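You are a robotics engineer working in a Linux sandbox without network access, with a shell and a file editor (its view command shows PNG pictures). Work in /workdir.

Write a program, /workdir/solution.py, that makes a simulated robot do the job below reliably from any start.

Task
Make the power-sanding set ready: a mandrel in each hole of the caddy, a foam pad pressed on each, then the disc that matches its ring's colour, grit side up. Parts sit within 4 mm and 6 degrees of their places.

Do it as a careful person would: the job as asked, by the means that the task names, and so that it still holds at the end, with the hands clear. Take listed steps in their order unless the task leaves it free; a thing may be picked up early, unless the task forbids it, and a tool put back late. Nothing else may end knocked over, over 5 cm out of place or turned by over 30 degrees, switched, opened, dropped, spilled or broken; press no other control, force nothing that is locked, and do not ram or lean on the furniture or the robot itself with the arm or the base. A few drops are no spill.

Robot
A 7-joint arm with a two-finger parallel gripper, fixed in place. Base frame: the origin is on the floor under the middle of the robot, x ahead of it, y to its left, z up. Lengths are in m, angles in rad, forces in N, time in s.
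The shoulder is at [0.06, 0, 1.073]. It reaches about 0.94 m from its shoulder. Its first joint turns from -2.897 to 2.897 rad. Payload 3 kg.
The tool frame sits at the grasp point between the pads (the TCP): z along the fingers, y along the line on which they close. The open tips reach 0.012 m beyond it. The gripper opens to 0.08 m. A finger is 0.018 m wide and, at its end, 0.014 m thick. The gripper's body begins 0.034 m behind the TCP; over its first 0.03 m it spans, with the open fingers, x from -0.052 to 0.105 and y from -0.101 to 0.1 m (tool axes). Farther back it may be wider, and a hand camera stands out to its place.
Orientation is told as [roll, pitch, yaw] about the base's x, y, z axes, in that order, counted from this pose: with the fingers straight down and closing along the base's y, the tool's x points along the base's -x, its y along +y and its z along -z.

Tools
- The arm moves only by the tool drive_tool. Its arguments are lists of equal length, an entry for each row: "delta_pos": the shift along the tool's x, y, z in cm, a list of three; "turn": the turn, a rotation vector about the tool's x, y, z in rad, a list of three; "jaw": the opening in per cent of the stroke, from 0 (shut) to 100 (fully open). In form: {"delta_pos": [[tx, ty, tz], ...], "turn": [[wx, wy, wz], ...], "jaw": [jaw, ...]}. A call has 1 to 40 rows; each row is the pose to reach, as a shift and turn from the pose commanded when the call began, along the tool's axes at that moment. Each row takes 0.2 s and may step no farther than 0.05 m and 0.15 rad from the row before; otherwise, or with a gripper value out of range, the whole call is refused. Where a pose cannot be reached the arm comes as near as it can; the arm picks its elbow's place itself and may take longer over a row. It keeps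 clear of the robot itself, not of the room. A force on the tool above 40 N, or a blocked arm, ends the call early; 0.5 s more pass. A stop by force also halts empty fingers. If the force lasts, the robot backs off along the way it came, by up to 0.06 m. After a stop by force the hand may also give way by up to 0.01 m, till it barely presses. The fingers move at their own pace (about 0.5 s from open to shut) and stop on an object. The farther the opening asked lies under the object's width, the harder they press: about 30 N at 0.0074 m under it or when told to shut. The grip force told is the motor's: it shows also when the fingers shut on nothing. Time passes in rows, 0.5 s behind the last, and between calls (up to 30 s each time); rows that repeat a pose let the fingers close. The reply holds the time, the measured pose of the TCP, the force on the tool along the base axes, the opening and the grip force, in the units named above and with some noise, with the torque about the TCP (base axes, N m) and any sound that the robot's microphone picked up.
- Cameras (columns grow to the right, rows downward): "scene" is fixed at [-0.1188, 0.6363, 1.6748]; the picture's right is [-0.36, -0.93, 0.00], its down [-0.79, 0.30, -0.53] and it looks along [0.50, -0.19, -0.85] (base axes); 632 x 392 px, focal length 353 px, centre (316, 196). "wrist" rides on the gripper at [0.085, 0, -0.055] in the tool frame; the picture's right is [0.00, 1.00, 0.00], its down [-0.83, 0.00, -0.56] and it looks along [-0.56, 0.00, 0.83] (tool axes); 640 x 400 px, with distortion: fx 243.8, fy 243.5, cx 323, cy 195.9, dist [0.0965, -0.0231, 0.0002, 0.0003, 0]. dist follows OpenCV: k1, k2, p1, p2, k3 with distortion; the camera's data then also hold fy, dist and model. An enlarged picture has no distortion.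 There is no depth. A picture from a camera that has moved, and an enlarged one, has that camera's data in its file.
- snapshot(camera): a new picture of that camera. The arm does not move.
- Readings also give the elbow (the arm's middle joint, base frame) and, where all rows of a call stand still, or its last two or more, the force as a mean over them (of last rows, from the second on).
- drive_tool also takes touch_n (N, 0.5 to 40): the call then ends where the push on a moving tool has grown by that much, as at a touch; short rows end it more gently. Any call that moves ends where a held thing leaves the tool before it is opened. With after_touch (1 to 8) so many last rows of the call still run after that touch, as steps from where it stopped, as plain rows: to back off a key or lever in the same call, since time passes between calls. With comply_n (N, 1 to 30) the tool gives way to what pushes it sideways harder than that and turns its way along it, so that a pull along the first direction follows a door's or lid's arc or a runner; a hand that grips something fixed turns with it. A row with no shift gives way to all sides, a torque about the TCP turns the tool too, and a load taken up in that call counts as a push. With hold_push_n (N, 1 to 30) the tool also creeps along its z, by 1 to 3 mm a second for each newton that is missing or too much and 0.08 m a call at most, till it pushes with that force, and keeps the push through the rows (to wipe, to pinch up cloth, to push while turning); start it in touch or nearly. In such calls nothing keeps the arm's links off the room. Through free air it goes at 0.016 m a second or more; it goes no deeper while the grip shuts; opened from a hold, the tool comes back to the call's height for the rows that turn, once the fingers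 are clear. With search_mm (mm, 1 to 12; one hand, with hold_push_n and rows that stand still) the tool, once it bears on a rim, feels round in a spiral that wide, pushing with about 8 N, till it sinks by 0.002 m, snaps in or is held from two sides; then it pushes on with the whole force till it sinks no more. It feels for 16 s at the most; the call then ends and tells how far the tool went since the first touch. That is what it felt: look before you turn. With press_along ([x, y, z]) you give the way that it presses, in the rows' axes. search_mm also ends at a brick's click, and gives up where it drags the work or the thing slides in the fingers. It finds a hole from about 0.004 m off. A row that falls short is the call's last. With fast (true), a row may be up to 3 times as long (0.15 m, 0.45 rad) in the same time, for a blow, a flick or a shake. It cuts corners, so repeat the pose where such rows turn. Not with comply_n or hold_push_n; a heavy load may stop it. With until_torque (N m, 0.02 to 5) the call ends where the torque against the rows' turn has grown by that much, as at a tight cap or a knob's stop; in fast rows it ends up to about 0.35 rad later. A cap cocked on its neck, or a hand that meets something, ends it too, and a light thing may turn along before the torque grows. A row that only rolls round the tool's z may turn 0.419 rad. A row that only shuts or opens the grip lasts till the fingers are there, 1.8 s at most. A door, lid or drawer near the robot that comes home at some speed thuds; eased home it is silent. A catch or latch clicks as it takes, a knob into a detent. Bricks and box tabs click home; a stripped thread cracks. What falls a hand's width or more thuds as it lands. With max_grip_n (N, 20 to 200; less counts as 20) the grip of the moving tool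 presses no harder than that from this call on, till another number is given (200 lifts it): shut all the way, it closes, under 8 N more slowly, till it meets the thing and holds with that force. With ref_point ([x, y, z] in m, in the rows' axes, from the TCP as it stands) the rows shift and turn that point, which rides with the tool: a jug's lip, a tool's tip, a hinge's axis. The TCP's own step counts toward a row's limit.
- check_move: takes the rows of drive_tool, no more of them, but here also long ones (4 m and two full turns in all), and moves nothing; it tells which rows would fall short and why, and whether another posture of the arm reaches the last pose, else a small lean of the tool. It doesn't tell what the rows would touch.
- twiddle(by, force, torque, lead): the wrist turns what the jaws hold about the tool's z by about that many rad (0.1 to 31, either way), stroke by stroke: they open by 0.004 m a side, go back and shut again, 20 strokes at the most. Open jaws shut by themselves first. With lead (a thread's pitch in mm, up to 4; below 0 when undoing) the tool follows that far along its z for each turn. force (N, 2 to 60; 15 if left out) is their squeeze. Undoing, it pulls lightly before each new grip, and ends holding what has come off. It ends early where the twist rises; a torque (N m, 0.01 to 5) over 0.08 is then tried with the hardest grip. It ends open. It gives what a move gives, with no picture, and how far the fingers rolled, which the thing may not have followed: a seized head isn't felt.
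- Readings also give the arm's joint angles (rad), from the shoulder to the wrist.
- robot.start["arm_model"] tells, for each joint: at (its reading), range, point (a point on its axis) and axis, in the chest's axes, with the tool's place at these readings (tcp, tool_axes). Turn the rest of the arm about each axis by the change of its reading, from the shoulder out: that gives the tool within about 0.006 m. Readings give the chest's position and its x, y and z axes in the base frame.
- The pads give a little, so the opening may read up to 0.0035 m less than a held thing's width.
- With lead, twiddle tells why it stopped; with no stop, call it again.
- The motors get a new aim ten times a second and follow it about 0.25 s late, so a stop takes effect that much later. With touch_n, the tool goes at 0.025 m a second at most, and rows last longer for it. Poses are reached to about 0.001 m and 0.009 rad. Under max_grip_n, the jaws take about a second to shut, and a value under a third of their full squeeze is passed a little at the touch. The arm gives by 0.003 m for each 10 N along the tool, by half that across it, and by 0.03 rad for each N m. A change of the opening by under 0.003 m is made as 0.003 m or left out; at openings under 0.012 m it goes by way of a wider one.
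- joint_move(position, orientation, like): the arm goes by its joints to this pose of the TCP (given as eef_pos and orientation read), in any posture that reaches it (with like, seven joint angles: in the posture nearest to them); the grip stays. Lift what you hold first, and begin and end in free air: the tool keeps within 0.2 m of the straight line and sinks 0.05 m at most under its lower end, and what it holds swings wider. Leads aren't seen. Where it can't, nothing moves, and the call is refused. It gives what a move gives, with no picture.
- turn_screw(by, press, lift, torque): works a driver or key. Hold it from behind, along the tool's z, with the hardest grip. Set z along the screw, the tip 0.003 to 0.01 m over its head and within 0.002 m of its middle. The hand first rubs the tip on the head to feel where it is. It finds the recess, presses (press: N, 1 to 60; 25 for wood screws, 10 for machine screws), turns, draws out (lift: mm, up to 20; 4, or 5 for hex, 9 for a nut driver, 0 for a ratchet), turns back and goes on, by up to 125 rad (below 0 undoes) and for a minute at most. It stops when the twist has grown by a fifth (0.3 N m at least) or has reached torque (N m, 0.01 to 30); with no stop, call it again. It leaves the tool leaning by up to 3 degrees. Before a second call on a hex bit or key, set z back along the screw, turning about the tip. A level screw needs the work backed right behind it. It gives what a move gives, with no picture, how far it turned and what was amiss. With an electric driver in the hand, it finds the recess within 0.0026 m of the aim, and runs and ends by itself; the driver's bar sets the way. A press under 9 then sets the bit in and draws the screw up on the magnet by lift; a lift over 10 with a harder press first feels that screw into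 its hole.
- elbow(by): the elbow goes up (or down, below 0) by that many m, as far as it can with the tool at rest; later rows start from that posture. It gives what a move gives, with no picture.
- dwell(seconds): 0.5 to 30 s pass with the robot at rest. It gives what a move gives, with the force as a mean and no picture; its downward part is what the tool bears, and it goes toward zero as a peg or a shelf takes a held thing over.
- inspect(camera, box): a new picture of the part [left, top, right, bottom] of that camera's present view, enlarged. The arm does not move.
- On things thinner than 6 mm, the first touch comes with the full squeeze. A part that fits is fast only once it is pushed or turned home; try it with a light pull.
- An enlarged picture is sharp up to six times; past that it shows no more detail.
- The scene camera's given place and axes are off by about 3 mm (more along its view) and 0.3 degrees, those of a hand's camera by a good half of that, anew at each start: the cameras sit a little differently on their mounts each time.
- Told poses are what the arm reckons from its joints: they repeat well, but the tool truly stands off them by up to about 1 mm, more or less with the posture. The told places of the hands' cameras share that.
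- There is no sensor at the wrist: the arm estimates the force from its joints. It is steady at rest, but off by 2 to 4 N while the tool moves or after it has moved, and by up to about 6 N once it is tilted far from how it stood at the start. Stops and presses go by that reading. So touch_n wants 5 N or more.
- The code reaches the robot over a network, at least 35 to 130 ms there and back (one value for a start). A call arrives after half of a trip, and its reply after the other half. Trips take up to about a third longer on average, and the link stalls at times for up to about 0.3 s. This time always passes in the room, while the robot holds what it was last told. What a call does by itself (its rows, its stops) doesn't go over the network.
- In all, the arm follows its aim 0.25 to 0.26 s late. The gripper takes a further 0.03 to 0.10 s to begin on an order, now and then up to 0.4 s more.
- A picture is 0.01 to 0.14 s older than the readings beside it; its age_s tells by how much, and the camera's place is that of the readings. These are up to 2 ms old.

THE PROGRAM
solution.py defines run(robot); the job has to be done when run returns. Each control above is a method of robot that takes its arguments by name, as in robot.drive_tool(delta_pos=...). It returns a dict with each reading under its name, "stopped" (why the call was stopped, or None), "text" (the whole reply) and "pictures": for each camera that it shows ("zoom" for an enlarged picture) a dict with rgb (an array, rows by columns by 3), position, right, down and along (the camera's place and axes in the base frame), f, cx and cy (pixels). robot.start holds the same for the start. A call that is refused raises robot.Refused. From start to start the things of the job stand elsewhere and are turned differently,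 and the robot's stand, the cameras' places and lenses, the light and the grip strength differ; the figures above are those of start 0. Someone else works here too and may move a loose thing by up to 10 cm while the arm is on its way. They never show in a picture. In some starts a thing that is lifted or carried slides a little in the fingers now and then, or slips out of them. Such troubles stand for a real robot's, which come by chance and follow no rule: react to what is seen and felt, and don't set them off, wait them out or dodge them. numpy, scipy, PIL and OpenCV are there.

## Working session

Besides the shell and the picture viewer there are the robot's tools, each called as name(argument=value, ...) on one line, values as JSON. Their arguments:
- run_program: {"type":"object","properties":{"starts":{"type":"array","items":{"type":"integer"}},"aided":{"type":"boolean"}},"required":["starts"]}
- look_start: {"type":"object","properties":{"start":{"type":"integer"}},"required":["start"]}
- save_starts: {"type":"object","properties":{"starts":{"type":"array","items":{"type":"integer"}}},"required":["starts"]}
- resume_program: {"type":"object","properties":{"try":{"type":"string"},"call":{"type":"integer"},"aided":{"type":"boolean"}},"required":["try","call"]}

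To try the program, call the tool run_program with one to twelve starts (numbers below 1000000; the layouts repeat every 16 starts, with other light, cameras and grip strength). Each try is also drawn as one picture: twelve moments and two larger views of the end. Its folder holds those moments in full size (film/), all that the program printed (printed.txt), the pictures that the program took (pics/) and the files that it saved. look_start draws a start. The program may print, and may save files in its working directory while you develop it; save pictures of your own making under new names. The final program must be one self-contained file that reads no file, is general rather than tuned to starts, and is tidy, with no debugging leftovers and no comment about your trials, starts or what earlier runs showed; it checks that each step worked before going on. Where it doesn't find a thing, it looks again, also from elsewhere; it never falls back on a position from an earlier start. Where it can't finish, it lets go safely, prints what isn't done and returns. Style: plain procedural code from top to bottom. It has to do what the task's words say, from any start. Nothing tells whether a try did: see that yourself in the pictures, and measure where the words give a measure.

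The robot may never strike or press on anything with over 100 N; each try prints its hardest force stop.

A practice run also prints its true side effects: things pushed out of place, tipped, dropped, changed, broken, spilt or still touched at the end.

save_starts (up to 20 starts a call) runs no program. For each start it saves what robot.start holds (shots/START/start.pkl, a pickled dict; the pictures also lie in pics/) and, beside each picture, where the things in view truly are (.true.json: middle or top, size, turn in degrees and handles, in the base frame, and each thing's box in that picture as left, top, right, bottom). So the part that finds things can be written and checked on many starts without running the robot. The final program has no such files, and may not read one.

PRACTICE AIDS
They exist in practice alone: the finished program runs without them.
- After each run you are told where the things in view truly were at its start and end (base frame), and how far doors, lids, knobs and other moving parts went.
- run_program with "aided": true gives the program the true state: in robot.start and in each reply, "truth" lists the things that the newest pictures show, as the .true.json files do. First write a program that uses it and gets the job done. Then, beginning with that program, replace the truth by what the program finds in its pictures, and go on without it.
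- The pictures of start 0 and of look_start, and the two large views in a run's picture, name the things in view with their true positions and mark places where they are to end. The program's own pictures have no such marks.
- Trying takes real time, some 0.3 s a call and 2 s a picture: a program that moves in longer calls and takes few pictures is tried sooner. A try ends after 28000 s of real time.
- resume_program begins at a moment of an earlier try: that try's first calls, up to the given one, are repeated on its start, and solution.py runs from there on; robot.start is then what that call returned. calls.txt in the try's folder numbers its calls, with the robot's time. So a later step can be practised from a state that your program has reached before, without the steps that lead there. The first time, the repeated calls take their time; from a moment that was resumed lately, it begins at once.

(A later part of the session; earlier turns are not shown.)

```bash
cd /workdir; cat src/e_job.py
```

```text
# ---------------------------------------------------------------- getting to know the table

def overview(job, direction, radius=0.56, lean=-0.22):
    mend_posture(job)
    travel(job, *high_pose(job, direction, radius, lean))
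    return look(job)


def locate_caddy(job):
    """The caddy's rough pose from the fixed camera; if the arm hides it, from a look round with the hand too. Or None."""
    for direction in (None, 0.7, 0.0, 1.3, 0.35, 1.0, -0.35):
        views = [] if direction is None else [overview(job, direction, 0.42, 0.0)]
        for view in [*views, make_view(job.robot.snapshot(camera="scene")["pictures"]["scene"])]:
            pose, share = search_caddy(view, SHOULDER + [0.4, 0.1, 0.0], 0.75, np.arange(0.66, 0.92, 0.03))
            if share > 0.7:
                return pose
    return None


def set_caddy(job, pose):
    job.caddy, job.table = pose, pose[2] - CADDY_HEIGHT


def follow_caddy(job, view):
    """Checks the caddy's place, and follows it with what stands on it if it has moved. Returns whether it was seen."""
    view = without(view, in_hand(job))

    def fit(pose):
        stacked = [Record(kind=kind, top=top_at(place, kind), axis=UP)
                   for place, stack in zip(hole_places(pose), job.stacks) for kind in KINDS[:len(stack)]]
        return fit_caddy([without(view, stacked)], pose, 0.005, 0.001)

    pose, share = fit(job.caddy)
    if share < 0.7:
        pose, share = fit(search_caddy(view, job.caddy, 0.3, [job.caddy[2]])[0])
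    if share < 0.7:
        return False
    pose[2:] = job.caddy[2], job.caddy[3] + (pose[3] - job.caddy[3] + np.pi / 2) % np.pi - np.pi / 2
    shifts = hole_places(pose) - hole_places(job.caddy)
    if np.linalg.norm(shifts, axis=1).max() > 0.002:
        job.caddy = pose
        for shift, stack in zip(shifts, job.stacks):
            for part in stack:
                part.top = part.top + shift
    return True


def is_stacked(job, view, part):
    """Whether a part that a view shows is one of those that are already in their places."""
    return any(np.linalg.norm(at_height(view, middle_of(part), middle_of(other)[2]) - middle_of(other)) < 0.008
               for other in stacked_parts(job) if other.kind == part.kind)


def take_stock(job, view, centre, half):
    """Brings the list of loose parts up to date with what a view shows."""
    for part in spot_parts(job, view, centre, half):
        middle = middle_of(part)
        near = [other for other in job.loose if np.linalg.norm(middle_of(other) - middle) < 0.035]
        if is_stacked(job, view, part) or (part.colour == "white" and any(shows_back(view, other) for other in near)):
            continue
        same = next((other for other in near if other.kind == part.kind), None)
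        if same is None:
            job.loose.append(part)
            continue
        moved = part.whole and part.share > 0.8 and np.linalg.norm((middle_of(same) - middle)[:2]) > 0.02
        if moved or part.trust > same.trust:
            vars(same).update(vars(part))


def survey(job):
    """Looks over the whole table, from other places each time, and lists the trays and the loose parts anew."""
    rounds, index = divmod(job.surveys, len(STATIONS))
    job.surveys += 1
    ahead = azimuth(job.caddy) + (0.0, 0.15, -0.15)[rounds % 3]
    views = [overview(job, ahead + direction, radius, lean) for direction, radius, lean in STATIONS[index]]
    follow_caddy(job, views[0])
    if job.tabletop is None:
        job.tabletop, job.trays = find_table(job, views), find_trays(job, views)
        job.walls = walls_at(job.tabletop)
    job.loose = []
    for view in views:
        take_stock(job, view, view.eye, 0.4)


def look_round(job, point):
    """Looks for loose parts about a point, from nearby and from three sides."""
    mend_posture(job)
    for prefer in (-1.0, 0.9, 2.8):
        if look_from(job, np.array([*point[:2], job.caddy[2]]), 0.24, -0.15, prefer):
            take_stock(job, look(job), point, 0.25)


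def study_table(job):
    """Finds the caddy, the colours of its rings, the card and the camera's true place. Returns whether it could."""
    pose = locate_caddy(job)
    if pose is None:
        return False
    set_caddy(job, pose)
    move(job, np.array([*job.position[:2], max(job.position[2], job.table + 0.36)]))
    ahead, job.gain = azimuth(pose), 1.0
    view = overview(job, ahead, np.clip(np.linalg.norm((pose[:3] - SHOULDER)[:2]), 0.42, 0.56))
    pose, share = search_caddy(view, pose, 0.3, pose[2] + np.array([-0.03, 0.0, 0.03]))
    if share < 0.7:
        return False
    set_caddy(job, pose)
    job.gain = read_light(job, view)
    views = [look(job)]
    for direction, radius in ((0.0, 0.62), (0.0, 0.7), (0.45, 0.62), (-0.45, 0.62)):
        views.append(overview(job, ahead + direction, radius))
        job.card = find_card(job, views)
        if job.card:
            break

    views = []
    for yaw, lean in ((-1.2, 0.0), (0.0, 0.25), (0.0, -0.45), (1.4, 0.0), (2.8, 0.0)):
        look_from(job, pose[:3], 0.25, lean, yaw)
        views.append(look(job))
    pose, mount, share = fit_mount(views, pose)
    if share < 0.8:
        return False
    if read_rings(views, pose).index("red") > 2:
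        pose[3] += np.pi
    set_caddy(job, pose)
    job.mount, job.rings = mount, read_rings(views, pose)
    return True


def forget(job, part):
    job.loose = [other for other in job.loose if other is not part]


# ---------------------------------------------------------------- picking up

def grip_for(kind, lean, style):
    """Where a part sits in the leaning hand: at one of three depths, or flat with the fingertips above its underside."""
    if style != "flat":
        grip = leaning([0, 0, {"deep": GRIP_DEPTH[kind], "medium": 0.007, "shallow": 0.01}[style]], lean)
        depth = THICKNESS[kind] / 2
    else:
        grip = leaning([0.004 * np.sign(lean) if kind == "disc" else 0, 0, 0.008], lean)
        depth = (THICKNESS[kind] - (0.0022 if kind == "pad" else 0.001)
                 - (FINGER_END - grip.top[2]) * np.cos(lean) - (FINGER_HALF - abs(grip.top[0])) * abs(np.sin(lean)))
    return Record(kind=kind, top=grip.top + depth * grip.axis, axis=grip.axis, jaw=GRIP[kind])


def turned_over(grip):
    return Record(**vars(part_at(grip.kind, middle_of(grip), -grip.axis)), jaw=grip.jaw)


def shank_grip(lean):
    """Where an overturned mandrel sits in the leaning hand that holds it by its shank."""
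    axis = -leaning(np.zeros(3), lean).axis
    return Record(kind="mandrel", top=GRIP_DEPTH["shank"] * axis, axis=axis, jaw=GRIP["shank"])


def is_raised(job, part):
    """Whether a disc lies level on one of the posts in its tray."""
    return part.kind == "disc" and angle_between(part.axis, UP) < 0.45 and 0.018 < part.top[2] - job.table < 0.03


def grips_for(job, part):
    """The grips that suit the way in which a part rests, each with its cost, the cheapest first."""
    tilt = angle_between(part.axis, UP)
    if 0.45 < tilt < np.pi - 0.45:
        styles, leans = {"deep": 0.0, "shallow": 0.5}, [*LEANS, *STEEP_LEANS]
    elif tilt < 0.45 and part.kind == "mandrel":
        styles, leans = {"deep": 0.0, "medium": 0.4, "flat": 2.0}, LEANS
    elif is_raised(job, part):
        styles, leans = {"deep": 0.0, "flat": 0.5}, LEANS
    else:
        styles, leans = {"flat": 0.0}, LEANS
    grips = [(grip_for(part.kind, lean, style), toll) for style, toll in styles.items() for lean in leans]
    if tilt > 1:
        grips += [(turned_over(grip), toll) for grip, toll in grips]
    if tilt > 1.8 and part.kind == "mandrel":
        grips += [(shank_grip(lean), -2.0) for lean in leans]
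    for grip, toll in grips:
        grip.cost = 1.5 * angle_between(grip.axis, -UP) ** 2 + toll + 4 * (tilt > 2.7 and grip.axis[0] < -0.01)
    return sorted((grip for grip, _ in grips if part_points(grip)[:, 2].min() > -0.031), key=lambda grip: grip.cost)


def top_at(place, kind):
    """Where the top of a part belongs over the hole at this place."""
    return place + sum(RISE[other] for other in KINDS[:KINDS.index(kind) + 1]) * UP


def seat_of(job, hole):
    """Where the top of the next part at a hole belongs."""
    stack = job.stacks[hole]
    return (stack[-1].top if stack else hole_places(job.caddy)[hole]) + RISE[KINDS[len(stack)]] * UP


def holes_for(job, part):
    """The holes that are ready for this part, the farthest first."""
    holes = [hole for hole, stack in enumerate(job.stacks)
             if len(stack) == KINDS.index(part.kind) and (part.kind != "disc" or job.rings[hole] == part.colour)]
    return sorted(holes, key=lambda hole: -np.linalg.norm(seat_of(job, hole) - SHOULDER))


def plan_placing(job, part, grip):
    """The best pose, with its hole, in which the hand can seat a part that it holds in this grip; or None."""
    poses = []
    for hole in holes_for(job, part):
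        pose = best_pose(job, grip, seat_of(job, hole), UP, RELEASE, obstacles(job, [part, *job.stacks[hole]]))
        if pose:
            pose.hole, pose.cost = hole, pose.cost + job.misses[hole]
            poses.append(pose)
            if pose.cost < 0.4:
                break
    return min(poses, key=lambda pose: pose.cost, default=None)


def plan_grasp(job, part):
    """The best pose in which to take a part: if possible one that lets it be seated without a new grip. Or None."""
    best = None
    for opening, toll in ((OPEN, 0.0), (RELEASE, 2.5)):
        for grip in grips_for(job, part):
            if best and toll + grip.cost > best.cost:
                break
            grasp = best_pose(job, grip, part.top, part.axis, opening, obstacles(job, [part]))
            if grasp is None or (best and toll + grip.cost + grasp.cost > best.cost):
                continue
            placing = plan_placing(job, part, grip)
            grasp.grip, grasp.opening = grip, opening
            grasp.cost += toll + grip.cost + (placing.cost if placing else 8)
            if best is None or grasp.cost < best.cost:
                best = grasp
    return best


def remeasure(job, part, views):
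    """Measures a loose part anew, by the last two views if they agree. Returns whether it is still there."""
    fit = measure_part(job, views[-2:], part)
    if fit.share < 0.75 and len(views) > 1:
        fit = max(fit, measure_part(job, views[-1:], part), key=lambda fit: fit.share)
    if fit.share < 0.6 or is_stacked(job, views[-1], fit):
        forget(job, part)
        if part.share > 0.8:
            job.lost.append(part)
        return False
    vars(part).update(vars(fit))
    return True


def identify(job, part):
    """Tells by its rim whether what looks like the white disc is a pad or a disc that lies on its back, and notes it so."""
    look_from(job, middle_of(part), 0.14, 0.4, axis=part.axis)
    view = look(job, middle_of(part))
    if not remeasure(job, part, [view]) or angle_between(part.axis, unit(view.eye - part.top)) < 0.45:
        return
    fits = []
    for kind in ("disc", "pad"):
        back = view.eye + (part.top - view.eye) * PROFILE[kind][0][0] / PROFILE["disc"][0][0]
        fits.append(fit_part([view], Record(kind=kind, top=back - THICKNESS[kind] * part.axis, axis=-part.axis)))
    fit = max(fits, key=lambda fit: fit.share)
    around = PROFILE[fit.kind][0][0] * spokes(fit.axis, 72)
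    rim = fit.top + around[np.argsort(around @ (fit.top - view.eye))[:16]]
    front, middle, back = (median_colour(view, rim - depth * fit.axis) for depth in (0.0008, 0.0022, 0.0042))
    if middle[1] > 0.45:
        vars(part).update(vars(fit), colour="orange" if fit.kind == "pad" else nearest_hue(middle[0], HUES))
    elif fit.kind == "disc" and back[2] < front[2]:
        vars(part).update(vars(fit))


def aligned(job, grip, top, axis):
    """The pose nearest to the hand's present one that brings a grip onto top and axis."""
    now = job.axes @ grip.axis
    side = np.cross(now, axis)
    axes = turn(side * angle_between(now, axis) / max(np.linalg.norm(side), 1e-9)) @ job.axes
    return top - axes @ grip.top, axes


def grasp_holds(job, part, grasp):
    """Whether a planned grasp still suits the part as it was last measured."""
    position, axes = aligned(job, grasp.grip, part.top, part.axis)
    gap = clearances(obstacles(job, [part]), grasp.opening, [(position, axes)]).min()
    return (np.linalg.norm(position - grasp.position) < 0.02 and np.linalg.norm(rotation_between(axes, grasp.axes)) < 0.15
            and gap > min(grasp.gap, 0.002) - 0.002 and stretch_of(position, axes) < REACH[1] + 0.002)


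def reach_for(job, part, views):
    """Brings the open fingers round a loose part, measuring it on the way down. Returns the grip, or None."""
    for _ in range(5):
        grasp = plan_grasp(job, part)
        if grasp is None:
            return None
        job.jaw = grasp.opening
        if not travel(job, grasp.position + 0.05 * UP - 0.05 * grasp.axes[:, 2], grasp.axes, grasp):
            continue
        for height in (0.03, 0.0):
            views.append(look(job, middle_of(part)))
            if not remeasure(job, part, views):
                return None
            if not grasp_holds(job, part, grasp):
                break
            position, axes = aligned(job, grasp.grip, part.top, part.axis)
            move(job, position + height * UP, axes, touch_n=8)
        else:
            seen = fit_part([look(job, middle_of(part))], part, 0.004, (0.004, 0.004, 0.001, 0.03, 0.03))
            if seen.share > 0.5 and np.linalg.norm(job.position - position) < 0.004:
                move(job, position + (seen.top - part.top) * [1, 1, 0], axes)
                return grasp.grip
            if seen.share > 0.5:
                job.out_of_reach.append(grasp)
            move(job, job.position + 0.06 * UP)
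    return None


def is_holding(job):
    return job.reading["gripper_force"] > 2


def measure_held(job):
    """Measures how the part sits in the fingers. Returns whether it is still held."""
    part = in_hand(job)[0]
    view = look(job, middle_of(part), 0.038)
    part = in_hand(job)[0]
    across, width, spread = job.axes[:, 1], None, (0.0005, 0.0005, 0.003, 0.06, 0.03)
    if part.kind != "disc" and job.jaw > GRIP["shank"]:
        width = job.reading["gripper_width"] + 0.0004 + 2e-5 * job.reading["gripper_force"]
        spread = (0.0006, 0.0005, 0.003, 0.05 if part.kind == "mandrel" else 0.01, 0.02)
    starts = [part_at(part.kind, middle_of(part), turn(roll * np.cross(across, part.axis)) @ part.axis)
              for roll in ((0, -0.06, 0.06) if part.kind == "mandrel" else (0,))]
    best = max((fit_part([view], start, 0.003, spread, across, width) for start in starts), key=lambda fit: fit.share)
    if best.share < 0.85:
        stay(job, 2)
        aside = np.cross(across, unit(part.top - view.eye))
        for shift, tilt in [(shift, tilt) for tilt in (0, -0.2, 0.2, -0.45, 0.45) for shift in (0, -0.003, 0.003)]:
            start = part_at(part.kind, middle_of(part) + shift * aside, turn(tilt * across) @ part.axis)
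< truncated lines 332-341 >
...ches under a mandrel's head, draws it out sideways, so that it won't lift the mandrel."""
    def is_free(shift):
        return all(gaps_to(head, points + shift).min() > 0 for head in heads)

    heads = [block(stack[0].top - THICKNESS["mandrel"] * UP, radius=0.027) for stack in job.stacks if stack]
    points, stacks = part_points(in_hand(job)[0]), [part_block(part) for part in stacked_parts(job)]
    if is_free(0.0):
        return
    for shift in filter(is_free, sorted(level_grid(np.zeros(3), 0.045, 0.005).reshape(-1, 3), key=np.linalg.norm)):
        way = [(job.position + 0.002 * UP + share * shift, job.axes) for share in np.linspace(0, 1, 9)]
        if clearances(stacks, job.reading["gripper_width"], way).min() > -0.002:
            drive(job, way)
            return


def pick_up(job, part, views):
    """Takes a loose part and lifts it. Returns whether the fingers closed on it."""
    grip = reach_for(job, part, views)
    if grip is None:
        return False
    set_jaw(job, grip.jaw)
    stay(job)
    if not is_holding(job):
        let_go(job)
        return False
    forget(job, part)
    job.held = Record(kind=part.kind, colour=part.colour, top=grip.top, axis=grip.axis)
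    draw_out(job)
    move(job, job.position + 0.02 * UP, step=0.01)
    return True


def let_go(job):
    job.held = None
    set_jaw(job, *np.arange(RELEASE, job.jaw + 0.003, -0.004)[::-1], RELEASE)
    move(job, job.position + 0.05 * UP, step=0.025)
    job.jaw = OPEN


def free_spots(job):
    """Places on the bare table, within easy reach, that have room all round: the best and nearest first."""
    spots = level_grid(np.array([*job.position[:2], job.table]), 0.8, 0.04).reshape(-1, 3)
    spots = spots[np.abs(np.linalg.norm((spots - SHOULDER)[:, :2], axis=1) - 0.6) < 0.15]
    room = np.min([gaps_to(thing, spots - UP) for thing in obstacles(job)[1:]] + [inside_table(job, spots) - 0.05]
                  + [np.linalg.norm(spots - pose.position, axis=1) for pose in job.out_of_reach], axis=0)
    order = np.argsort(0.05 * np.linalg.norm(spots - job.position, axis=1) - np.minimum(room, 0.08))
    return spots[order[room[order] > 0.045][:16]]


def rolling_way(position, axis):
    """The hand's places as it draws the rim of a held part, which has this axis, along the table."""
    return position - ROLL_PUSH * UP - np.arange(0.004, 0.04, 0.003)[:, None] * unit(axis * [1, 1, 0])


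def regrip_cost(job, spot, axis):
    """How awkward a mandrel is to take again, once it has fallen over on a spot in the direction of its axis."""
    lying = turn(LYING["mandrel"] * unit(np.cross(UP, axis) + 1e-9)) @ UP
    poses = [best_pose(job, grip_for("mandrel", lean, "deep"), spot + 0.025 * UP, lying, OPEN, obstacles(job))
             for lean in (-0.6, 0.6)]
    return min([3.0] + [pose.cost for pose in poses if pose])


def plan_setting_down(job):
    """An easy pose in which the held part touches a free spot, turned as nearly as can be to the way it will lie; or None."""
    def misfit(grip):
        return 4 * abs(angle_between(grip.axis, job.held.axis) - LYING[job.held.kind])

    points, spots = np.vstack([part_points(job.held), fingertips(job)]), free_spots(job)
    best = None
    for grip in sorted((leaning(np.zeros(3), lean) for lean in np.radians(np.arange(-57, 45, 3))), key=misfit):
        grip.top = points[np.argmin(points @ grip.axis)]
        overturned = angle_between(grip.axis, job.held.axis) > TIPPING[job.held.kind]
        for spot, prefer in product(spots, (1.6, -1.2)):
            if best and best.cost < misfit(grip) + 0.4:
                return best
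            pose = best_pose(job, grip, spot + 0.001 * UP, UP, RELEASE, obstacles(job), prefer)
            if pose is None or pose.gap < ROLL_PUSH * overturned:
                continue
            axis = pose.axes @ job.held.axis
            way = [(place, pose.axes) for place in rolling_way(pose.position, axis)]
            if overturned and clearances(obstacles(job)[1:], RELEASE, way).min() < 0.01:
                continue
            pose.cost = pose.cost ** 2 + misfit(grip) + (regrip_cost(job, spot, axis) if job.held.kind == "mandrel" else 0)
            if best is None or pose.cost < best.cost:
                best = pose
    return best


def set_aside(job):
    """Sets the held part down on a free spot and lets go.

    If it would fall on its back, its rim is first drawn along the table, so that it rolls over in the fingers.
    """
    for _ in range(4):
        pose = is_holding(job) and plan_setting_down(job)
        if not pose or travel(job, pose.position + 0.02 * UP, pose.axes, pose):
            break
    part = in_hand(job)[0]
    rest = job.position + (job.table - min(part_points(part)[:, 2].min(), job.position[2] - 0.008)) * UP
    if is_holding(job):
        move(job, rest, step=0.01, touch_n=14)
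    if is_holding(job) and job.position[2] < rest[2] + 0.002 and angle_between(part.axis, UP) > TIPPING[part.kind]:
        drive(job, [(place, job.axes) for place in rolling_way(rest, part.axis)])
    let_go(job)


# ---------------------------------------------------------------- seating

def measure_seat(job, hole):
    """Where the held part's top belongs at a hole, by a close look at the ring or the topmost part; or None."""
    stack, place = job.stacks[hole], hole_places(job.caddy)[hole]
    view = look(job, stack[-1].top if stack else place, 0.05)
    view = without(view, in_hand(job))
    if stack:
        fit = fit_part([view], Record(kind=stack[-1].kind, top=stack[-1].top, axis=UP), 0.003, (0.004, 0.004, 0.0015, 0.02, 0.02))
        place, share = fit.top - (stack[-1].top - stack[0].top) * [0.5, 0.5, 0], fit.share
    else:
        place, share = fit_edges([view], lambda values, _: ring_edges([values]), place,
                                 [0.005, 0.005, 0.0015], np.geomspace(0.005, 0.0005, 7))
    return place + RISE[KINDS[len(stack)]] * UP if share > 0.5 else None


def lower_mandrel(job, position, axes):
    """Puts the held mandrel's shank into the hole under it, feeling for the hole if it bears on the rim.

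    Returns whether the shank is in.
    """
    entry = position + (SHANK - 0.005) * UP
    free = stay(job, 2)
    move(job, entry, axes, 0.004)
    if stay(job, 2)[2] - free[2] > 4.5 or job.position[2] > entry[2] + 0.0012:
        move(job, job.position + 0.002 * UP)
        stay(job, 4, hold_push_n=8, search_mm=5, press_along=(-UP @ job.axes).tolist())
    if job.position[2] < entry[2] + 0.002:
        move(job, np.array([*job.position[:2], position[2] - 0.001]), step=0.005, touch_n=10)
    return job.position[2] < entry[2] - 0.005


def lower_flat(job, position, axes, top):
    """Sets a pad or a disc down, but keeps the fingertips off the face that it is to rest on."""
    tips = fingertips(job) @ axes.T + position - top
    room = tips[np.linalg.norm(tips[:, :2], axis=1) < 0.027, 2].min(initial=1.0) + RISE[job.held.kind]
    move(job, position + max(-0.001, 0.0005 - room) * UP, axes, 0.002, touch_n=6)


def seat(job):
    """Carries the held part to its place and sets it down there. Returns the hole, or None."""
    lift = (SHANK if job.held.kind == "mandrel" else 0.0) * UP
    for _ in range(4):
        pose = measure_held(job) and plan_placing(job, job.held, job.held)
        if not pose:
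            return None
        aside = 0.04 * unit(np.cross(pose.axes[:, 1], UP))
        if not travel(job, pose.position + lift + 0.025 * UP + aside, pose.axes, pose):
            continue
        planned = seat_of(job, pose.hole)
        follow_caddy(job, look(job))
        if np.linalg.norm(seat_of(job, pose.hole) - planned) > 0.015:
            continue
        top = measure_seat(job, pose.hole)
        if top is None:
            job.misses[pose.hole] += 1
            look_from(job, job.caddy[:3], 0.3)
            follow_caddy(job, look(job))
            continue
        for height in (0.014, 0.007):
            if not measure_held(job):
                return None
            position, axes = aligned(job, job.held, top, UP)
            move(job, position + lift + height * UP, axes, 0.025)
        if job.held.kind != "mandrel":
            lower_flat(job, position, axes, top)
            return pose.hole
        move(job, position + lift + 0.003 * UP, axes)
        if lower_mandrel(job, position, axes):
            return pose.hole
        move(job, np.array([*job.position[:2], position[2] + SHANK + 0.02]), step=0.01)
    return None


def is_seated(job, hole, part):
    """Measures a part at a hole, from elsewhere too if in doubt. Returns whether it sits straight in its place."""
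    place = top_at(hole_places(job.caddy)[hole], part.kind)
    for prefer in (None, 0.0, 1.6):
        if prefer is not None:
            look_from(job, place, 0.16, 0.0, prefer)
            follow_caddy(job, look(job))
            place = top_at(hole_places(job.caddy)[hole], part.kind)
        view = look(job, place)
        fit = fit_part([view], Record(kind=part.kind, top=place, axis=UP), 0.004, (0.004, 0.004, 0.003, 0.05, 0.05))
        if (fit.share > 0.6 and face_colour(view, fit) == part.colour and np.linalg.norm((fit.top - place)[:2]) < 0.003
                and abs(fit.top[2] - place[2]) < 0.003 and angle_between(fit.axis, UP) < np.radians(4.5)):
            part.top, part.axis = fit.top, fit.axis
            return True
    return False


def press(job, hole):
    """Presses the topmost part at a hole with the shut fingertips. Returns whether the full push was felt."""
    part = job.stacks[hole][-1]
    for lean in LEANS[:7]:
        grip = leaning([0, 0, FINGER_END], lean)
        pose = best_pose(job, grip, part.top - 0.001 * UP, UP, 0.0, obstacles(job, job.stacks[hole]))
        if pose and pose.cost < 1.5:
            break
    else:
        return False
    pose.position += FINGER_HALF * abs(np.sin(lean)) * UP
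    job.jaw = 0.0
    if not travel(job, pose.position + 0.035 * UP, pose.axes, pose):
        return False
    move(job, pose.position + 0.007 * UP, pose.axes)
    free = stay(job, 3)
    move(job, pose.position, pose.axes, 0.004)
    stay(job, 14, hold_push_n=PRESS + float(np.clip(free[2], -2, 5)), press_along=(-UP @ job.axes).tolist())
    push, sunk = stay(job, 3)[2] - free[2], pose.position[2] - job.position[2]
    move(job, job.position + 0.01 * UP, step=0.002)
    move(job, pose.position + 0.025 * UP, step=0.01)
    job.jaw = OPEN
    move(job, pose.position + 0.07 * UP, step=0.02)
    return push > 0.8 * PRESS and abs(sunk) < 0.004


def make_fast(job, hole, part):
    """Checks a part that lies at a hole and presses it on. Returns whether it is in its place and fast."""
    if not is_seated(job, hole, part):
        return False
    forget(job, part)
    job.stacks[hole].append(part)
    if part.kind == "mandrel" or (any(press(job, hole) for _ in range(3)) and is_seated(job, hole, part)):
        return True
    job.stacks[hole].pop()
    return False


def fit_one(job, part, kind):
    """Takes one loose part, if it proves to be of this kind, to its place, makes it fast and checks it."""
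    job.attempts.append(middle_of(part))
    mend_posture(job)
    look_from(job, middle_of(part), 0.19)
    take_stock(job, look(job), part.top, 0.18)
    views = [look(job, middle_of(part), 0.055)]
    if not remeasure(job, part, views):
        return
    if part.colour == "white" and not is_raised(job, part) and not shows_back(views[0], part):
        identify(job, part)
    for hole in holes_for(job, part):
        if np.linalg.norm(seat_of(job, hole) - part.top) < 0.005 and make_fast(job, hole, part):
            return
    if part.kind != kind or not holes_for(job, part) or not pick_up(job, part, views):
        return
    hole = seat(job)
    if hole is None and is_holding(job):
        set_aside(job)
    else:
        let_go(job)
    if hole is None or not make_fast(job, hole, part):
        look_round(job, job.position)


def next_part(job, kind):
    """The loose part to take next: one that lies on the caddy, then those that need room for a leaning hand.

    Doubtful finds and parts that were tried before come late; last come white faces, which may be a part's back.
    """
    def tries(part):
        return sum(np.linalg.norm(place - middle_of(part)) < 0.02 for place in job.attempts)

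    def rank(part):
        awkward = angle_between(part.axis, UP) + 5 * max(0.0, np.linalg.norm((part.top - SHOULDER)[:2]) - 0.77)
        return (tries(part), gaps_to(caddy_block(job), part.top - UP) > 0, part.share < 0.75,
                -awkward if awkward > 0.15 else np.linalg.norm(part.top - job.caddy[:3]))

    parts = [part for part in job.loose if part.kind == kind and holes_for(job, part) and tries(part) < 5]
    if not parts and kind != "mandrel":
        parts = [part for part in job.loose if part.colour == "white" and tries(part) < 2]
    return min(parts, key=rank, default=None)


def fit_all(job, kind):
    """Fits parts of one kind until no hole is ready for one, or until none can be found."""
    searches, job.lost = 0, []
    while any(len(stack) == KINDS.index(kind) for stack in job.stacks) and searches < 4 and len(job.attempts) < 80:
        part = next_part(job, kind)
        if part is not None:
            fit_one(job, part, kind)
            continue
        job.sought = kind
        if job.lost:
            look_round(job, job.lost.pop().top)
        else:
            if searches % 2:
                look_round(job, job.caddy[:3])
            else:
                survey(job)
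            searches += 1
        job.sought = None


def check_stacks(job):
    """Looks at the top of every stack once more, and strikes off what is no longer in its place."""
    for hole, stack in enumerate(job.stacks):
        if stack and look_from(job, stack[-1].top, 0.16) and not is_seated(job, hole, stack[-1]):
            stack.pop()


def run(robot):
    job = Record(robot=robot, jaw=OPEN, held=None, gain=1.0, mount=np.zeros(6), table=robot.start["eef_pos"][2] - 0.3,
                 caddy=None, card=None, tabletop=None, walls=[], trays=[], loose=[], stacks=[[] for _ in HOLES],
                 misses=[0 for _ in HOLES], out_of_reach=[], attempts=[], lost=[], surveys=0, sought=None)
    note(job, robot.start)
    job.camera = make_view(robot.start["pictures"]["wrist"])
    job.camera.eye, job.camera.axes = (job.camera.eye - job.position) @ job.axes, job.camera.axes @ job.axes
    if not any(study_table(job) for _ in range(3)):
        print("Not done: the caddy was not found.")
        return
    survey(job)
    for _ in range(2):
        for kind in KINDS:
            fit_all(job, kind)
        check_stacks(job)
        if all(len(stack) == len(KINDS) for stack in job.stacks):
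            break
    travel(job, *high_pose(job, azimuth(job.caddy)))
    for colour, stack in zip(job.rings, job.stacks):
        if len(stack) < len(KINDS):
            print(f"Not done: the {colour} ring lacks its {', '.join(KINDS[len(stack):])}.")
```

```bash
cd /workdir; sed -n 328,345p src/e_job.py; cat src/a_head.py src/d_move.py
```

```text
        stay(job, 2)
        aside = np.cross(across, unit(part.top - view.eye))
        for shift, tilt in [(shift, tilt) for tilt in (0, -0.2, 0.2, -0.45, 0.45) for shift in (0, -0.003, 0.003)]:
            start = part_at(part.kind, middle_of(part) + shift * aside, turn(tilt * across) @ part.axis)
            fit = fit_part([view], start, 0.004, (0.002, 0.0005, 0.004, spread[3], 0.1), across, width)
            if fit.share > best.share + 0.06:
                best = fit
    if best.share > 0.45:
        job.held.top, job.held.axis = (best.top - job.position) @ job.axes, best.axis @ job.axes
    return is_holding(job)


def draw_out(job):
    """If the held part reaches under a mandrel's head, draws it out sideways, so that it won't lift the mandrel."""
    def is_free(shift):
        return all(gaps_to(head, points + shift).min() > 0 for head in heads)

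    heads = [block(stack[0].top - THICKNESS["mandrel"] * UP, radius=0.027) for stack in job.stacks if stack]
"""Makes the power-sanding set ready: six mandrels, then six foam pads, then six discs.

Every part is found in the pictures, measured by fitting its rims to the edges in a close look,
measured again in the hand, and checked once more where it was put.
"""
from functools import lru_cache
from itertools import product
from types import SimpleNamespace as Record

import cv2
import numpy as np
from scipy.ndimage import maximum_filter1d
from scipy.optimize import linear_sum_assignment
from scipy.spatial.transform import Rotation

UP = np.array([0.0, 0.0, 1.0])

# The parts, in the order in which they go on: the radius and the depth under the top face of each circular edge.
PROFILE = {
    "mandrel": [(0.025, 0.0), (0.025, 0.0014), (0.025, 0.01), (0.0089, 0.0162), (0.0081, 0.0232),
                (0.003, 0.0232), (0.003, 0.0465)],
    "pad": [(0.025, 0.0), (0.025, 0.011), (0.0246, 0.012)],
    "disc": [(0.026, 0.0), (0.026, 0.0038), (0.026, 0.005)],
}
KINDS = list(PROFILE)
THICKNESS = {"mandrel": 0.0096, "pad": 0.012, "disc": 0.005}
RISE = {"mandrel": 0.023, "pad": 0.012, "disc": 0.005}
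SHANK = 0.024
HUES = {"red": 3, "yellow": 46, "green": 135, "blue": 215, "purple": 275}
COLOURS = [*HUES, "white"]
KIND_OF = {"black": "mandrel", "orange": "pad", **{colour: "disc" for colour in COLOURS}}
REST_HEIGHT = {"mandrel": 0.047, "pad": 0.012, "disc": 0.02}

# What betrays a part: a patch in a mask, the part's colour and the patch's least half-width. Slim ones stand on edge.
SLIM = 0.004
SIGNS = [("black", "black", 0.008), *[(colour, colour, 0.011) for colour in ["orange", *COLOURS]],
         ("dim", "black", 0.0065), ("orange", "orange", 0.0035)]
FAINT_SIGNS = [*[(colour, colour, 0.001) for colour in HUES], ("dull", "white", 0.001)]

# The caddy, about the middle of its six holes and with the red ring's row first, and the things around it.
HOLES = np.array([[x, y, 0.0] for y in (0.046, -0.046) for x in (-0.08, 0.0, 0.08)])
RING_RADIUS = 0.034
CADDY_MIDDLE, CADDY_HALF, CADDY_HEIGHT = (0.0, -0.008, 0.0), (0.125, 0.095), 0.036
TRAY_HEIGHT = 0.009
BAR_PITCH, BAR_HALF, BAR_HEIGHT = 0.085, (0.015, 0.071), 0.033
CARD_WIDTH, CARD_HEIGHT, CARD_LEAN = 0.42, 0.275, 0.14
WOOD_HUE, MAT_HUE = 34, 130
WOOD_RGB, RINGS_RGB = np.array([0.49, 0.407, 0.3]), np.array([0.55, 0.52, 0.51])
CELL, SEARCH_STEP = 0.003, 0.002

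# Overviews: the direction from the caddy's, the distance from the shoulder and the hand's lean.
STATIONS = [((0.0, 0.6, -0.3), (0.55, 0.6, -0.22), (0.5, 0.54, -0.55), (-0.5, 0.54, -0.55), (-0.55, 0.6, -0.22)),
            ((0.0, 0.54, -0.55), (0.35, 0.7, -0.1), (0.7, 0.55, -0.3), (-0.35, 0.7, -0.1), (-0.7, 0.55, -0.3))]

# The robot.
SHOULDER = np.array([0.06, 0.0, 1.073])
DOWN = np.diag([-1.0, 1.0, -1.0])
REACH = (0.28, 0.716)
WRIST_MIDDLE, WRIST_RANGE = 0.87, 2.5
STROKE = 0.08
FINGER_END, FINGER_HALF = 0.012, 0.009
MARGIN, WALL_MARGIN = 0.012, 0.05

# How the parts are handled: jaw openings, leans of the hand, and the push that makes a part fast.
OPEN, RELEASE = 0.068, 0.058
GRIP = {"mandrel": 0.032, "pad": 0.035, "disc": 0.046, "shank": 0.002}
GRIP_DEPTH = {"mandrel": 0.003, "pad": 0.006, "disc": 0.0065, "shank": 0.04}
LEANS = np.radians([0, -10, 10, -18, 18, -26, 26, -33, 33, -39, 39, -45, 45, -52])
STEEP_LEANS = np.radians([54, -60, 63, -70, 72, -80, 81, 90])
LYING = {"mandrel": 1.04, "pad": 0.0, "disc": 0.0}
TIPPING = {"mandrel": 1.8, "pad": 1.15, "disc": 1.3}
ROLL_PUSH = 0.004
PRESS = 15




# ---------------------------------------------------------------- the hand and the room it needs

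def hand_boxes(opening):
    """Boxes round the hand in the tool's frame, each with the spacing of its sample points: fingers first."""
    boxes = []
    for side in (-1, 1):
        inner = side * opening / 2
        boxes += [([-FINGER_HALF, inner, -0.008], [FINGER_HALF, inner + side * 0.014, FINGER_END], 0.007),
                  ([-0.012, inner, -0.034], [0.012, inner + side * 0.028, -0.008], 0.01)]
    return boxes + [([-0.054, -0.105, -0.11], [0.035, 0.105, -0.032], 0.02),
                    ([0.035, -0.028, -0.11], [0.11, 0.028, -0.031], 0.02),
                    ([-0.075, -0.1, -0.26], [0.075, 0.1, -0.11], 0.05)]


def hand_points(opening):
    points = []
    for low, high, spacing in hand_boxes(opening):
        lines = [np.linspace(a, b, int(np.ceil(abs(b - a) / spacing)) + 1) for a, b in zip(low, high)]
        cloud = np.stack(np.meshgrid(*lines), -1).reshape(-1, 3)
        points.append(cloud[(np.isclose(cloud, low) | np.isclose(cloud, high)).any(1)])
    return np.vstack(points)


def fingertips(job):
    """Points along the inner edges of the fingers' ends, in the tool's frame."""
    half = job.reading["gripper_width"] / 2
    return np.array([[x, y, FINGER_END] for x in np.linspace(-FINGER_HALF, FINGER_HALF, 7) for y in (-half, half)])


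def part_block(part):
    points = part_points(part)
    centre = (points.min(0) + points.max(0)) / 2
    return block([*centre[:2], points[:, 2].max()], radius=np.linalg.norm((points - centre)[:, :2], axis=1).max())


def obstacles(job, spare=()):
    """All that stands on the table, as blocks, but for the parts to spare."""
    parts = [part for part in job.loose if part.share > 0.7 and is_wanted(job, part.colour)] + stacked_parts(job)
    blocks = [block([0, 0, job.table], half=[2, 2]), *job.trays]
    if job.caddy is not None:
        blocks.append(caddy_block(job))
    blocks += [part_block(part) for part in parts if not any(part is other for other in spare)]
    if job.card:
        blocks.append(block(job.card.centre + 0.015 * UP, job.card.yaw, job.card.half, 0.005, job.card.slope))
    return blocks


def clearances(blocks, opening, poses):
    """The gap between the hand and each block, for each pose of the hand: [block, pose]."""
    positions, axes = map(np.array, zip(*poses))
    cloud = np.einsum("pij,nj->pni", axes, hand_points(opening)) + positions[:, None]
    near = [thing for thing in blocks if gaps_to(thing, positions).min() < 0.3]
    return np.array([gaps_to(thing, cloud).min(1) for thing in near] + [np.ones(len(positions))])


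def stretch_of(position, axes):
    """How far the wrist is from the shoulder with the tool at this pose."""
    wrist = position - 0.207 * axes[:, 2] - SHOULDER
    return np.hypot(wrist @ axes[:, 2], np.linalg.norm(np.cross(wrist, axes[:, 2])) - 0.088)


def coordinates(position, axes):
    """A pose as its position, its tilt and its yaw, which is counted within the wrist's range."""
    tilt = swing(-axes[:, 2])
    level = turn(-tilt) @ axes @ DOWN
    middle = azimuth(position) + WRIST_MIDDLE
    yaw = middle + (np.arctan2(level[1, 0], level[0, 0]) - middle + np.pi) % (2 * np.pi) - np.pi
    return np.array([*position, *tilt, yaw])


def pose_at(values):
    return values[:3], turn(values[3:6]) @ turn(values[6] * UP) @ DOWN


def rotation_between(axes, other):
    return Rotation.from_matrix(axes.T @ other).as_rotvec()


def leaning(point, lean):
    """A grip: an upright thing with its top at this point of the tool's frame, the hand leaning against it."""
    return Record(top=np.array(point, float), axis=np.array([-np.sin(lean), 0.0, -np.cos(lean)]))


def best_pose(job, grip, top, axis, opening, blocks, prefer=None):
    """The hand's best pose that brings a grip onto top and axis, of all turns about that axis; None if none is."""
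    upright = turn(-swing(DOWN @ grip.axis)) @ DOWN
    prefer = coordinates(job.position, job.axes)[6] - azimuth(job.position) if prefer is None else prefer
    options = []
    for spin in np.radians(np.arange(0, 360, 7.5)):
        axes = turn(swing(axis)) @ turn(spin * UP) @ upright
        position = top - axes @ grip.top
        yaw = coordinates(position, axes)[6] - azimuth(position)
        stretch = stretch_of(position, axes)
        failed = any(np.linalg.norm(position - other.position) < 0.03
                     and np.linalg.norm(rotation_between(axes, other.axes)) < 0.3 for other in job.out_of_reach)
        if REACH[0] < stretch < REACH[1] and abs(yaw - WRIST_MIDDLE) < WRIST_RANGE and axes[2, 2] < -0.4 and not failed:
            wrist_bend = 1.5 * (stretch - 0.15) - np.arcsin(axes[:, 2] @ heading(azimuth(position)))
            cost = (np.exp((stretch - REACH[1]) / 0.005) + 3 * max(0.2 - wrist_bend, 0) + 0.08 * abs(yaw - prefer)
                    + 0.02 * (yaw - WRIST_MIDDLE) ** 2 + 8 * axes[2, 1] ** 2)
            options.append(Record(position=position, axes=axes, cost=cost))
    if not options:
        return None
    gaps = clearances(blocks + job.walls, opening, [(option.position, option.axes) for option in options])
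    for option, crowding, gap in zip(options, 2 * np.exp(-np.maximum(gaps, -0.03) / 0.003).sum(0), gaps.min(0)):
        option.cost, option.gap = option.cost + crowding, gap
    best = min(options, key=lambda option: option.cost)
    return best if best.gap > -0.003 else None


# ---------------------------------------------------------------- moving

def note(job, reply):
    job.reading = reply
    job.position = np.array(reply["eef_pos"], float)
    job.axes = Rotation.from_euler("xyz", reply["orientation"]).as_matrix() @ DOWN


def rows_to(job, poses):
    turns = [np.zeros(3)]
    for _, axes in poses:
        short = rotation_between(job.axes, axes)
        turns.append(min(short, short - 2 * np.pi * unit(short + 1e-9), key=lambda way: np.linalg.norm(way - turns[-1])))
    return dict(delta_pos=[(100 * (position - job.position) @ job.axes).tolist() for position, _ in poses],
                turn=np.array(turns[1:]).tolist(), jaw=[100 * job.jaw / STROKE] * len(poses))


def drive(job, poses, **options):
    """Runs the tool through these poses. Returns whether it went all the way."""
    for first in range(0, len(poses), 20):
        batch = poses[first:first + 20]
        note(job, job.robot.drive_tool(**rows_to(job, batch), **options))
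        if job.reading["stopped"] or np.linalg.norm(job.position - batch[-1][0]) > 0.015:
            return False
    return True


def steps_through(stations, step):
    """Coordinates that lead on from the first station through the others, and rest at the last."""
    steps = []
    for start, end in zip(stations, stations[1:]):
        change = np.abs(end - start)
        count = int(np.ceil(max(np.linalg.norm(change[:3]) / step, (np.linalg.norm(change[3:6]) + change[6]) / 0.115)))
        steps += list(np.linspace(start, end, count + 1)[1:])
    return np.array([*steps, stations[-1]])


def move(job, position, axes=None, step=0.04, **options):
    """Goes straight to a pose."""
    stations = [coordinates(job.position, job.axes), coordinates(position, job.axes if axes is None else axes)]
    return drive(job, [pose_at(values) for values in steps_through(stations, step)], **options)


def stay(job, rows=3, **options):
    """Keeps the pose that is commanded, for the jaws to move or for a steady reading of the force."""
    drive(job, [(job.position, job.axes)] * rows, **options)
    return np.array(job.reading.get("mean force", job.reading["force"]))


def set_jaw(job, *openings):
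    """Takes the jaws through these openings, with the hand at rest."""
    job.jaw = openings[-1]
    rows = rows_to(job, [(job.position, job.axes)] * (len(openings) + 3))
    rows["jaw"][:len(openings)] = [100 * float(opening) / STROKE for opening in openings]
    note(job, job.robot.drive_tool(**rows))


def way_to(job, position, axes, radius):
    """Poses that lead to a pose, drawn in to a radius about the shoulder and lifted over what stands on the way.

    A part is carried low, so that it falls only a little way if it slips.
    """
    stations = np.repeat([coordinates(job.position, job.axes), coordinates(position, axes)], 2, axis=0)
    for station in stations[1:3]:
        station[:2] += (SHOULDER[:2] - station[:2]) * max(0, 1 - radius / np.linalg.norm(station[:2] - SHOULDER[:2]))
    way = np.vstack([stations[0], steps_through(stations, 0.035)])
    points, floor = hand_points(job.jaw), job.table + 0.06
    if job.held:
        way[:-1, 2] = stations[:, 2].min()
        points = np.vstack([points, part_points(job.held)])
        floor = floor if job.held.kind == "mandrel" else job.table + 0.025
    cloud = np.array([points @ frame.T + place for place, frame in map(pose_at, way)])
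    needed = np.zeros(len(way))
    for thing in [*obstacles(job), block(floor * UP, half=[2, 2])]:
        beside, above = offsets_from(thing, cloud)
        lifts = np.where(beside < MARGIN, MARGIN * np.hypot(1, thing.slope) - above, -1).max(1)
        needed = np.maximum(needed, way[:, 2] + lifts)
    heights = np.maximum(way[:, 2], maximum_filter1d(needed, 3))
    way[:, 2] = np.minimum(np.maximum.accumulate(heights), np.maximum.accumulate(heights[::-1])[::-1])
    return [pose_at(values) for values in steps_through([stations[0], *way], 0.045)]


def can_reach(job, poses):
    return "would fall short" not in job.robot.check_move(**rows_to(job, poses[::-(len(poses) // 40 + 1)][::-1]))


def high_pose(job, direction, radius=0.56, lean=-0.22):
    """A pose high over the table, above everything on it."""
    position = np.array([*(SHOULDER + radius * heading(direction))[:2], job.table + 0.39])
    return position, turn(direction * UP) @ DOWN @ turn([0, -lean, 0])


def mend_posture(job):
    """If the empty arm has wound itself up, unwinds it high over the table. Returns whether it did."""
    direction, joints = azimuth(job.position), job.reading["joint angles"]
    slack = np.abs(np.transpose(job.robot.start["arm_model"]["range"]) - joints).min()
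    if job.held or (abs(joints[0] - direction) < 1.2 and abs(joints[4]) < 1.8 and slack > 0.1):
        return False
    position, axes = high_pose(job, direction)
    if not drive(job, way_to(job, position, axes, 0.56)):
        move(job, job.position + 0.03 * UP, turn(-swing(-job.axes[:, 2])) @ job.axes)
        move(job, np.array([*job.position[:2], position[2]]))
    try:
        note(job, job.robot.joint_move(position=position.tolist(), like=[direction, 0.2, 0.0, 1.6, 0.0, 1.5, 0.0],
                                       orientation=Rotation.from_matrix(axes @ DOWN).as_euler("xyz").tolist()))
    except job.robot.Refused:
        return False
    return True


def travel(job, position, axes, goal=None):
    """Goes to a pose, or as near above it as is clear, if the arm can then go on to the goal.

    Returns whether the hand got there.
    """
    goal = goal or Record(position=position, axes=axes)
    for _ in range(2):
        ways = [way_to(job, position, axes, radius) for radius in (1.0, 0.7, 0.55)]
        for way in sorted(ways, key=lambda way: len(way) + 100 * max(place[2] for place, _ in way)):
            if clearances(job.walls, job.jaw, way).min() > -WALL_MARGIN / 2 and can_reach(job, [*way, (goal.position, goal.axes)]):
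                return drive(job, way)
        if not mend_posture(job):
            break
    job.out_of_reach.append(goal)
    return False


# ---------------------------------------------------------------- looking

def hand_camera(job):
    """The hand's camera as it stands now, without a picture."""
    return Record(**{**vars(job.camera), "eye": job.position + job.axes @ job.camera.eye, "axes": job.camera.axes @ job.axes.T})


def look(job, point=None, size=0.048):
    """A picture from the hand's camera, enlarged round a point if one is given, with the fingers masked."""
    if point is None:
        reply = job.robot.snapshot(camera="wrist")
    else:
        camera = hand_camera(job)
        limit = np.array(camera.clear.shape[::-1])
        pixels = project(camera, point + size * spokes(unit(camera.eye - point), 12))
        low = np.clip(pixels.min(0), 0, limit - 60)
        reply = job.robot.inspect(camera="wrist", box=np.int32([*low, *np.clip(pixels.max(0), low + 60, limit)]).tolist())
    picture = reply["pictures"]["wrist" if point is None else "zoom"]
    job.axes = Rotation.from_matrix(camera_axes(picture).T @ job.camera.axes).as_matrix()
    job.position = picture["position"] - job.axes @ job.camera.eye
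    view = make_view(picture, job.gain, job.mount)
    for low, high, _ in hand_boxes(job.reading["gripper_width"])[:4]:
        hide(view, box_corners(low, high) @ job.axes.T + job.position)
    if job.card and point is None:
        hide(view, card_corners(job.card))
    return view


def without(view, parts):
    """A view with these parts masked."""
    view = Record(**{**vars(view), "clear": view.clear.copy()})
    for part in parts:
        hide(view, part_points(part))
    return view


def in_hand(job):
    """The held part, in the base frame, as a list: empty if there is none."""
    held = job.held
    return [Record(kind=held.kind, top=job.position + job.axes @ held.top, axis=job.axes @ held.axis)] if held else []


def look_from(job, point, distance, lean=0.0, prefer=None, axis=UP):
    """Brings the hand's camera over a point, with the point well clear of the fingers in its picture."""
    ray = np.array([-np.sin(0.42), 0.0, np.cos(0.42)])
    for more in (0.0, 0.05, 0.1, 0.16):
        for change in (0.0, -0.3, 0.3, -0.6):
            grip = leaning(job.camera.eye + (distance + more) * ray, lean + change)
            pose = best_pose(job, grip, point, axis, job.jaw, obstacles(job), prefer)
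            if pose and pose.gap > 0.008 and travel(job, pose.position, pose.axes):
                return True
    return False
```

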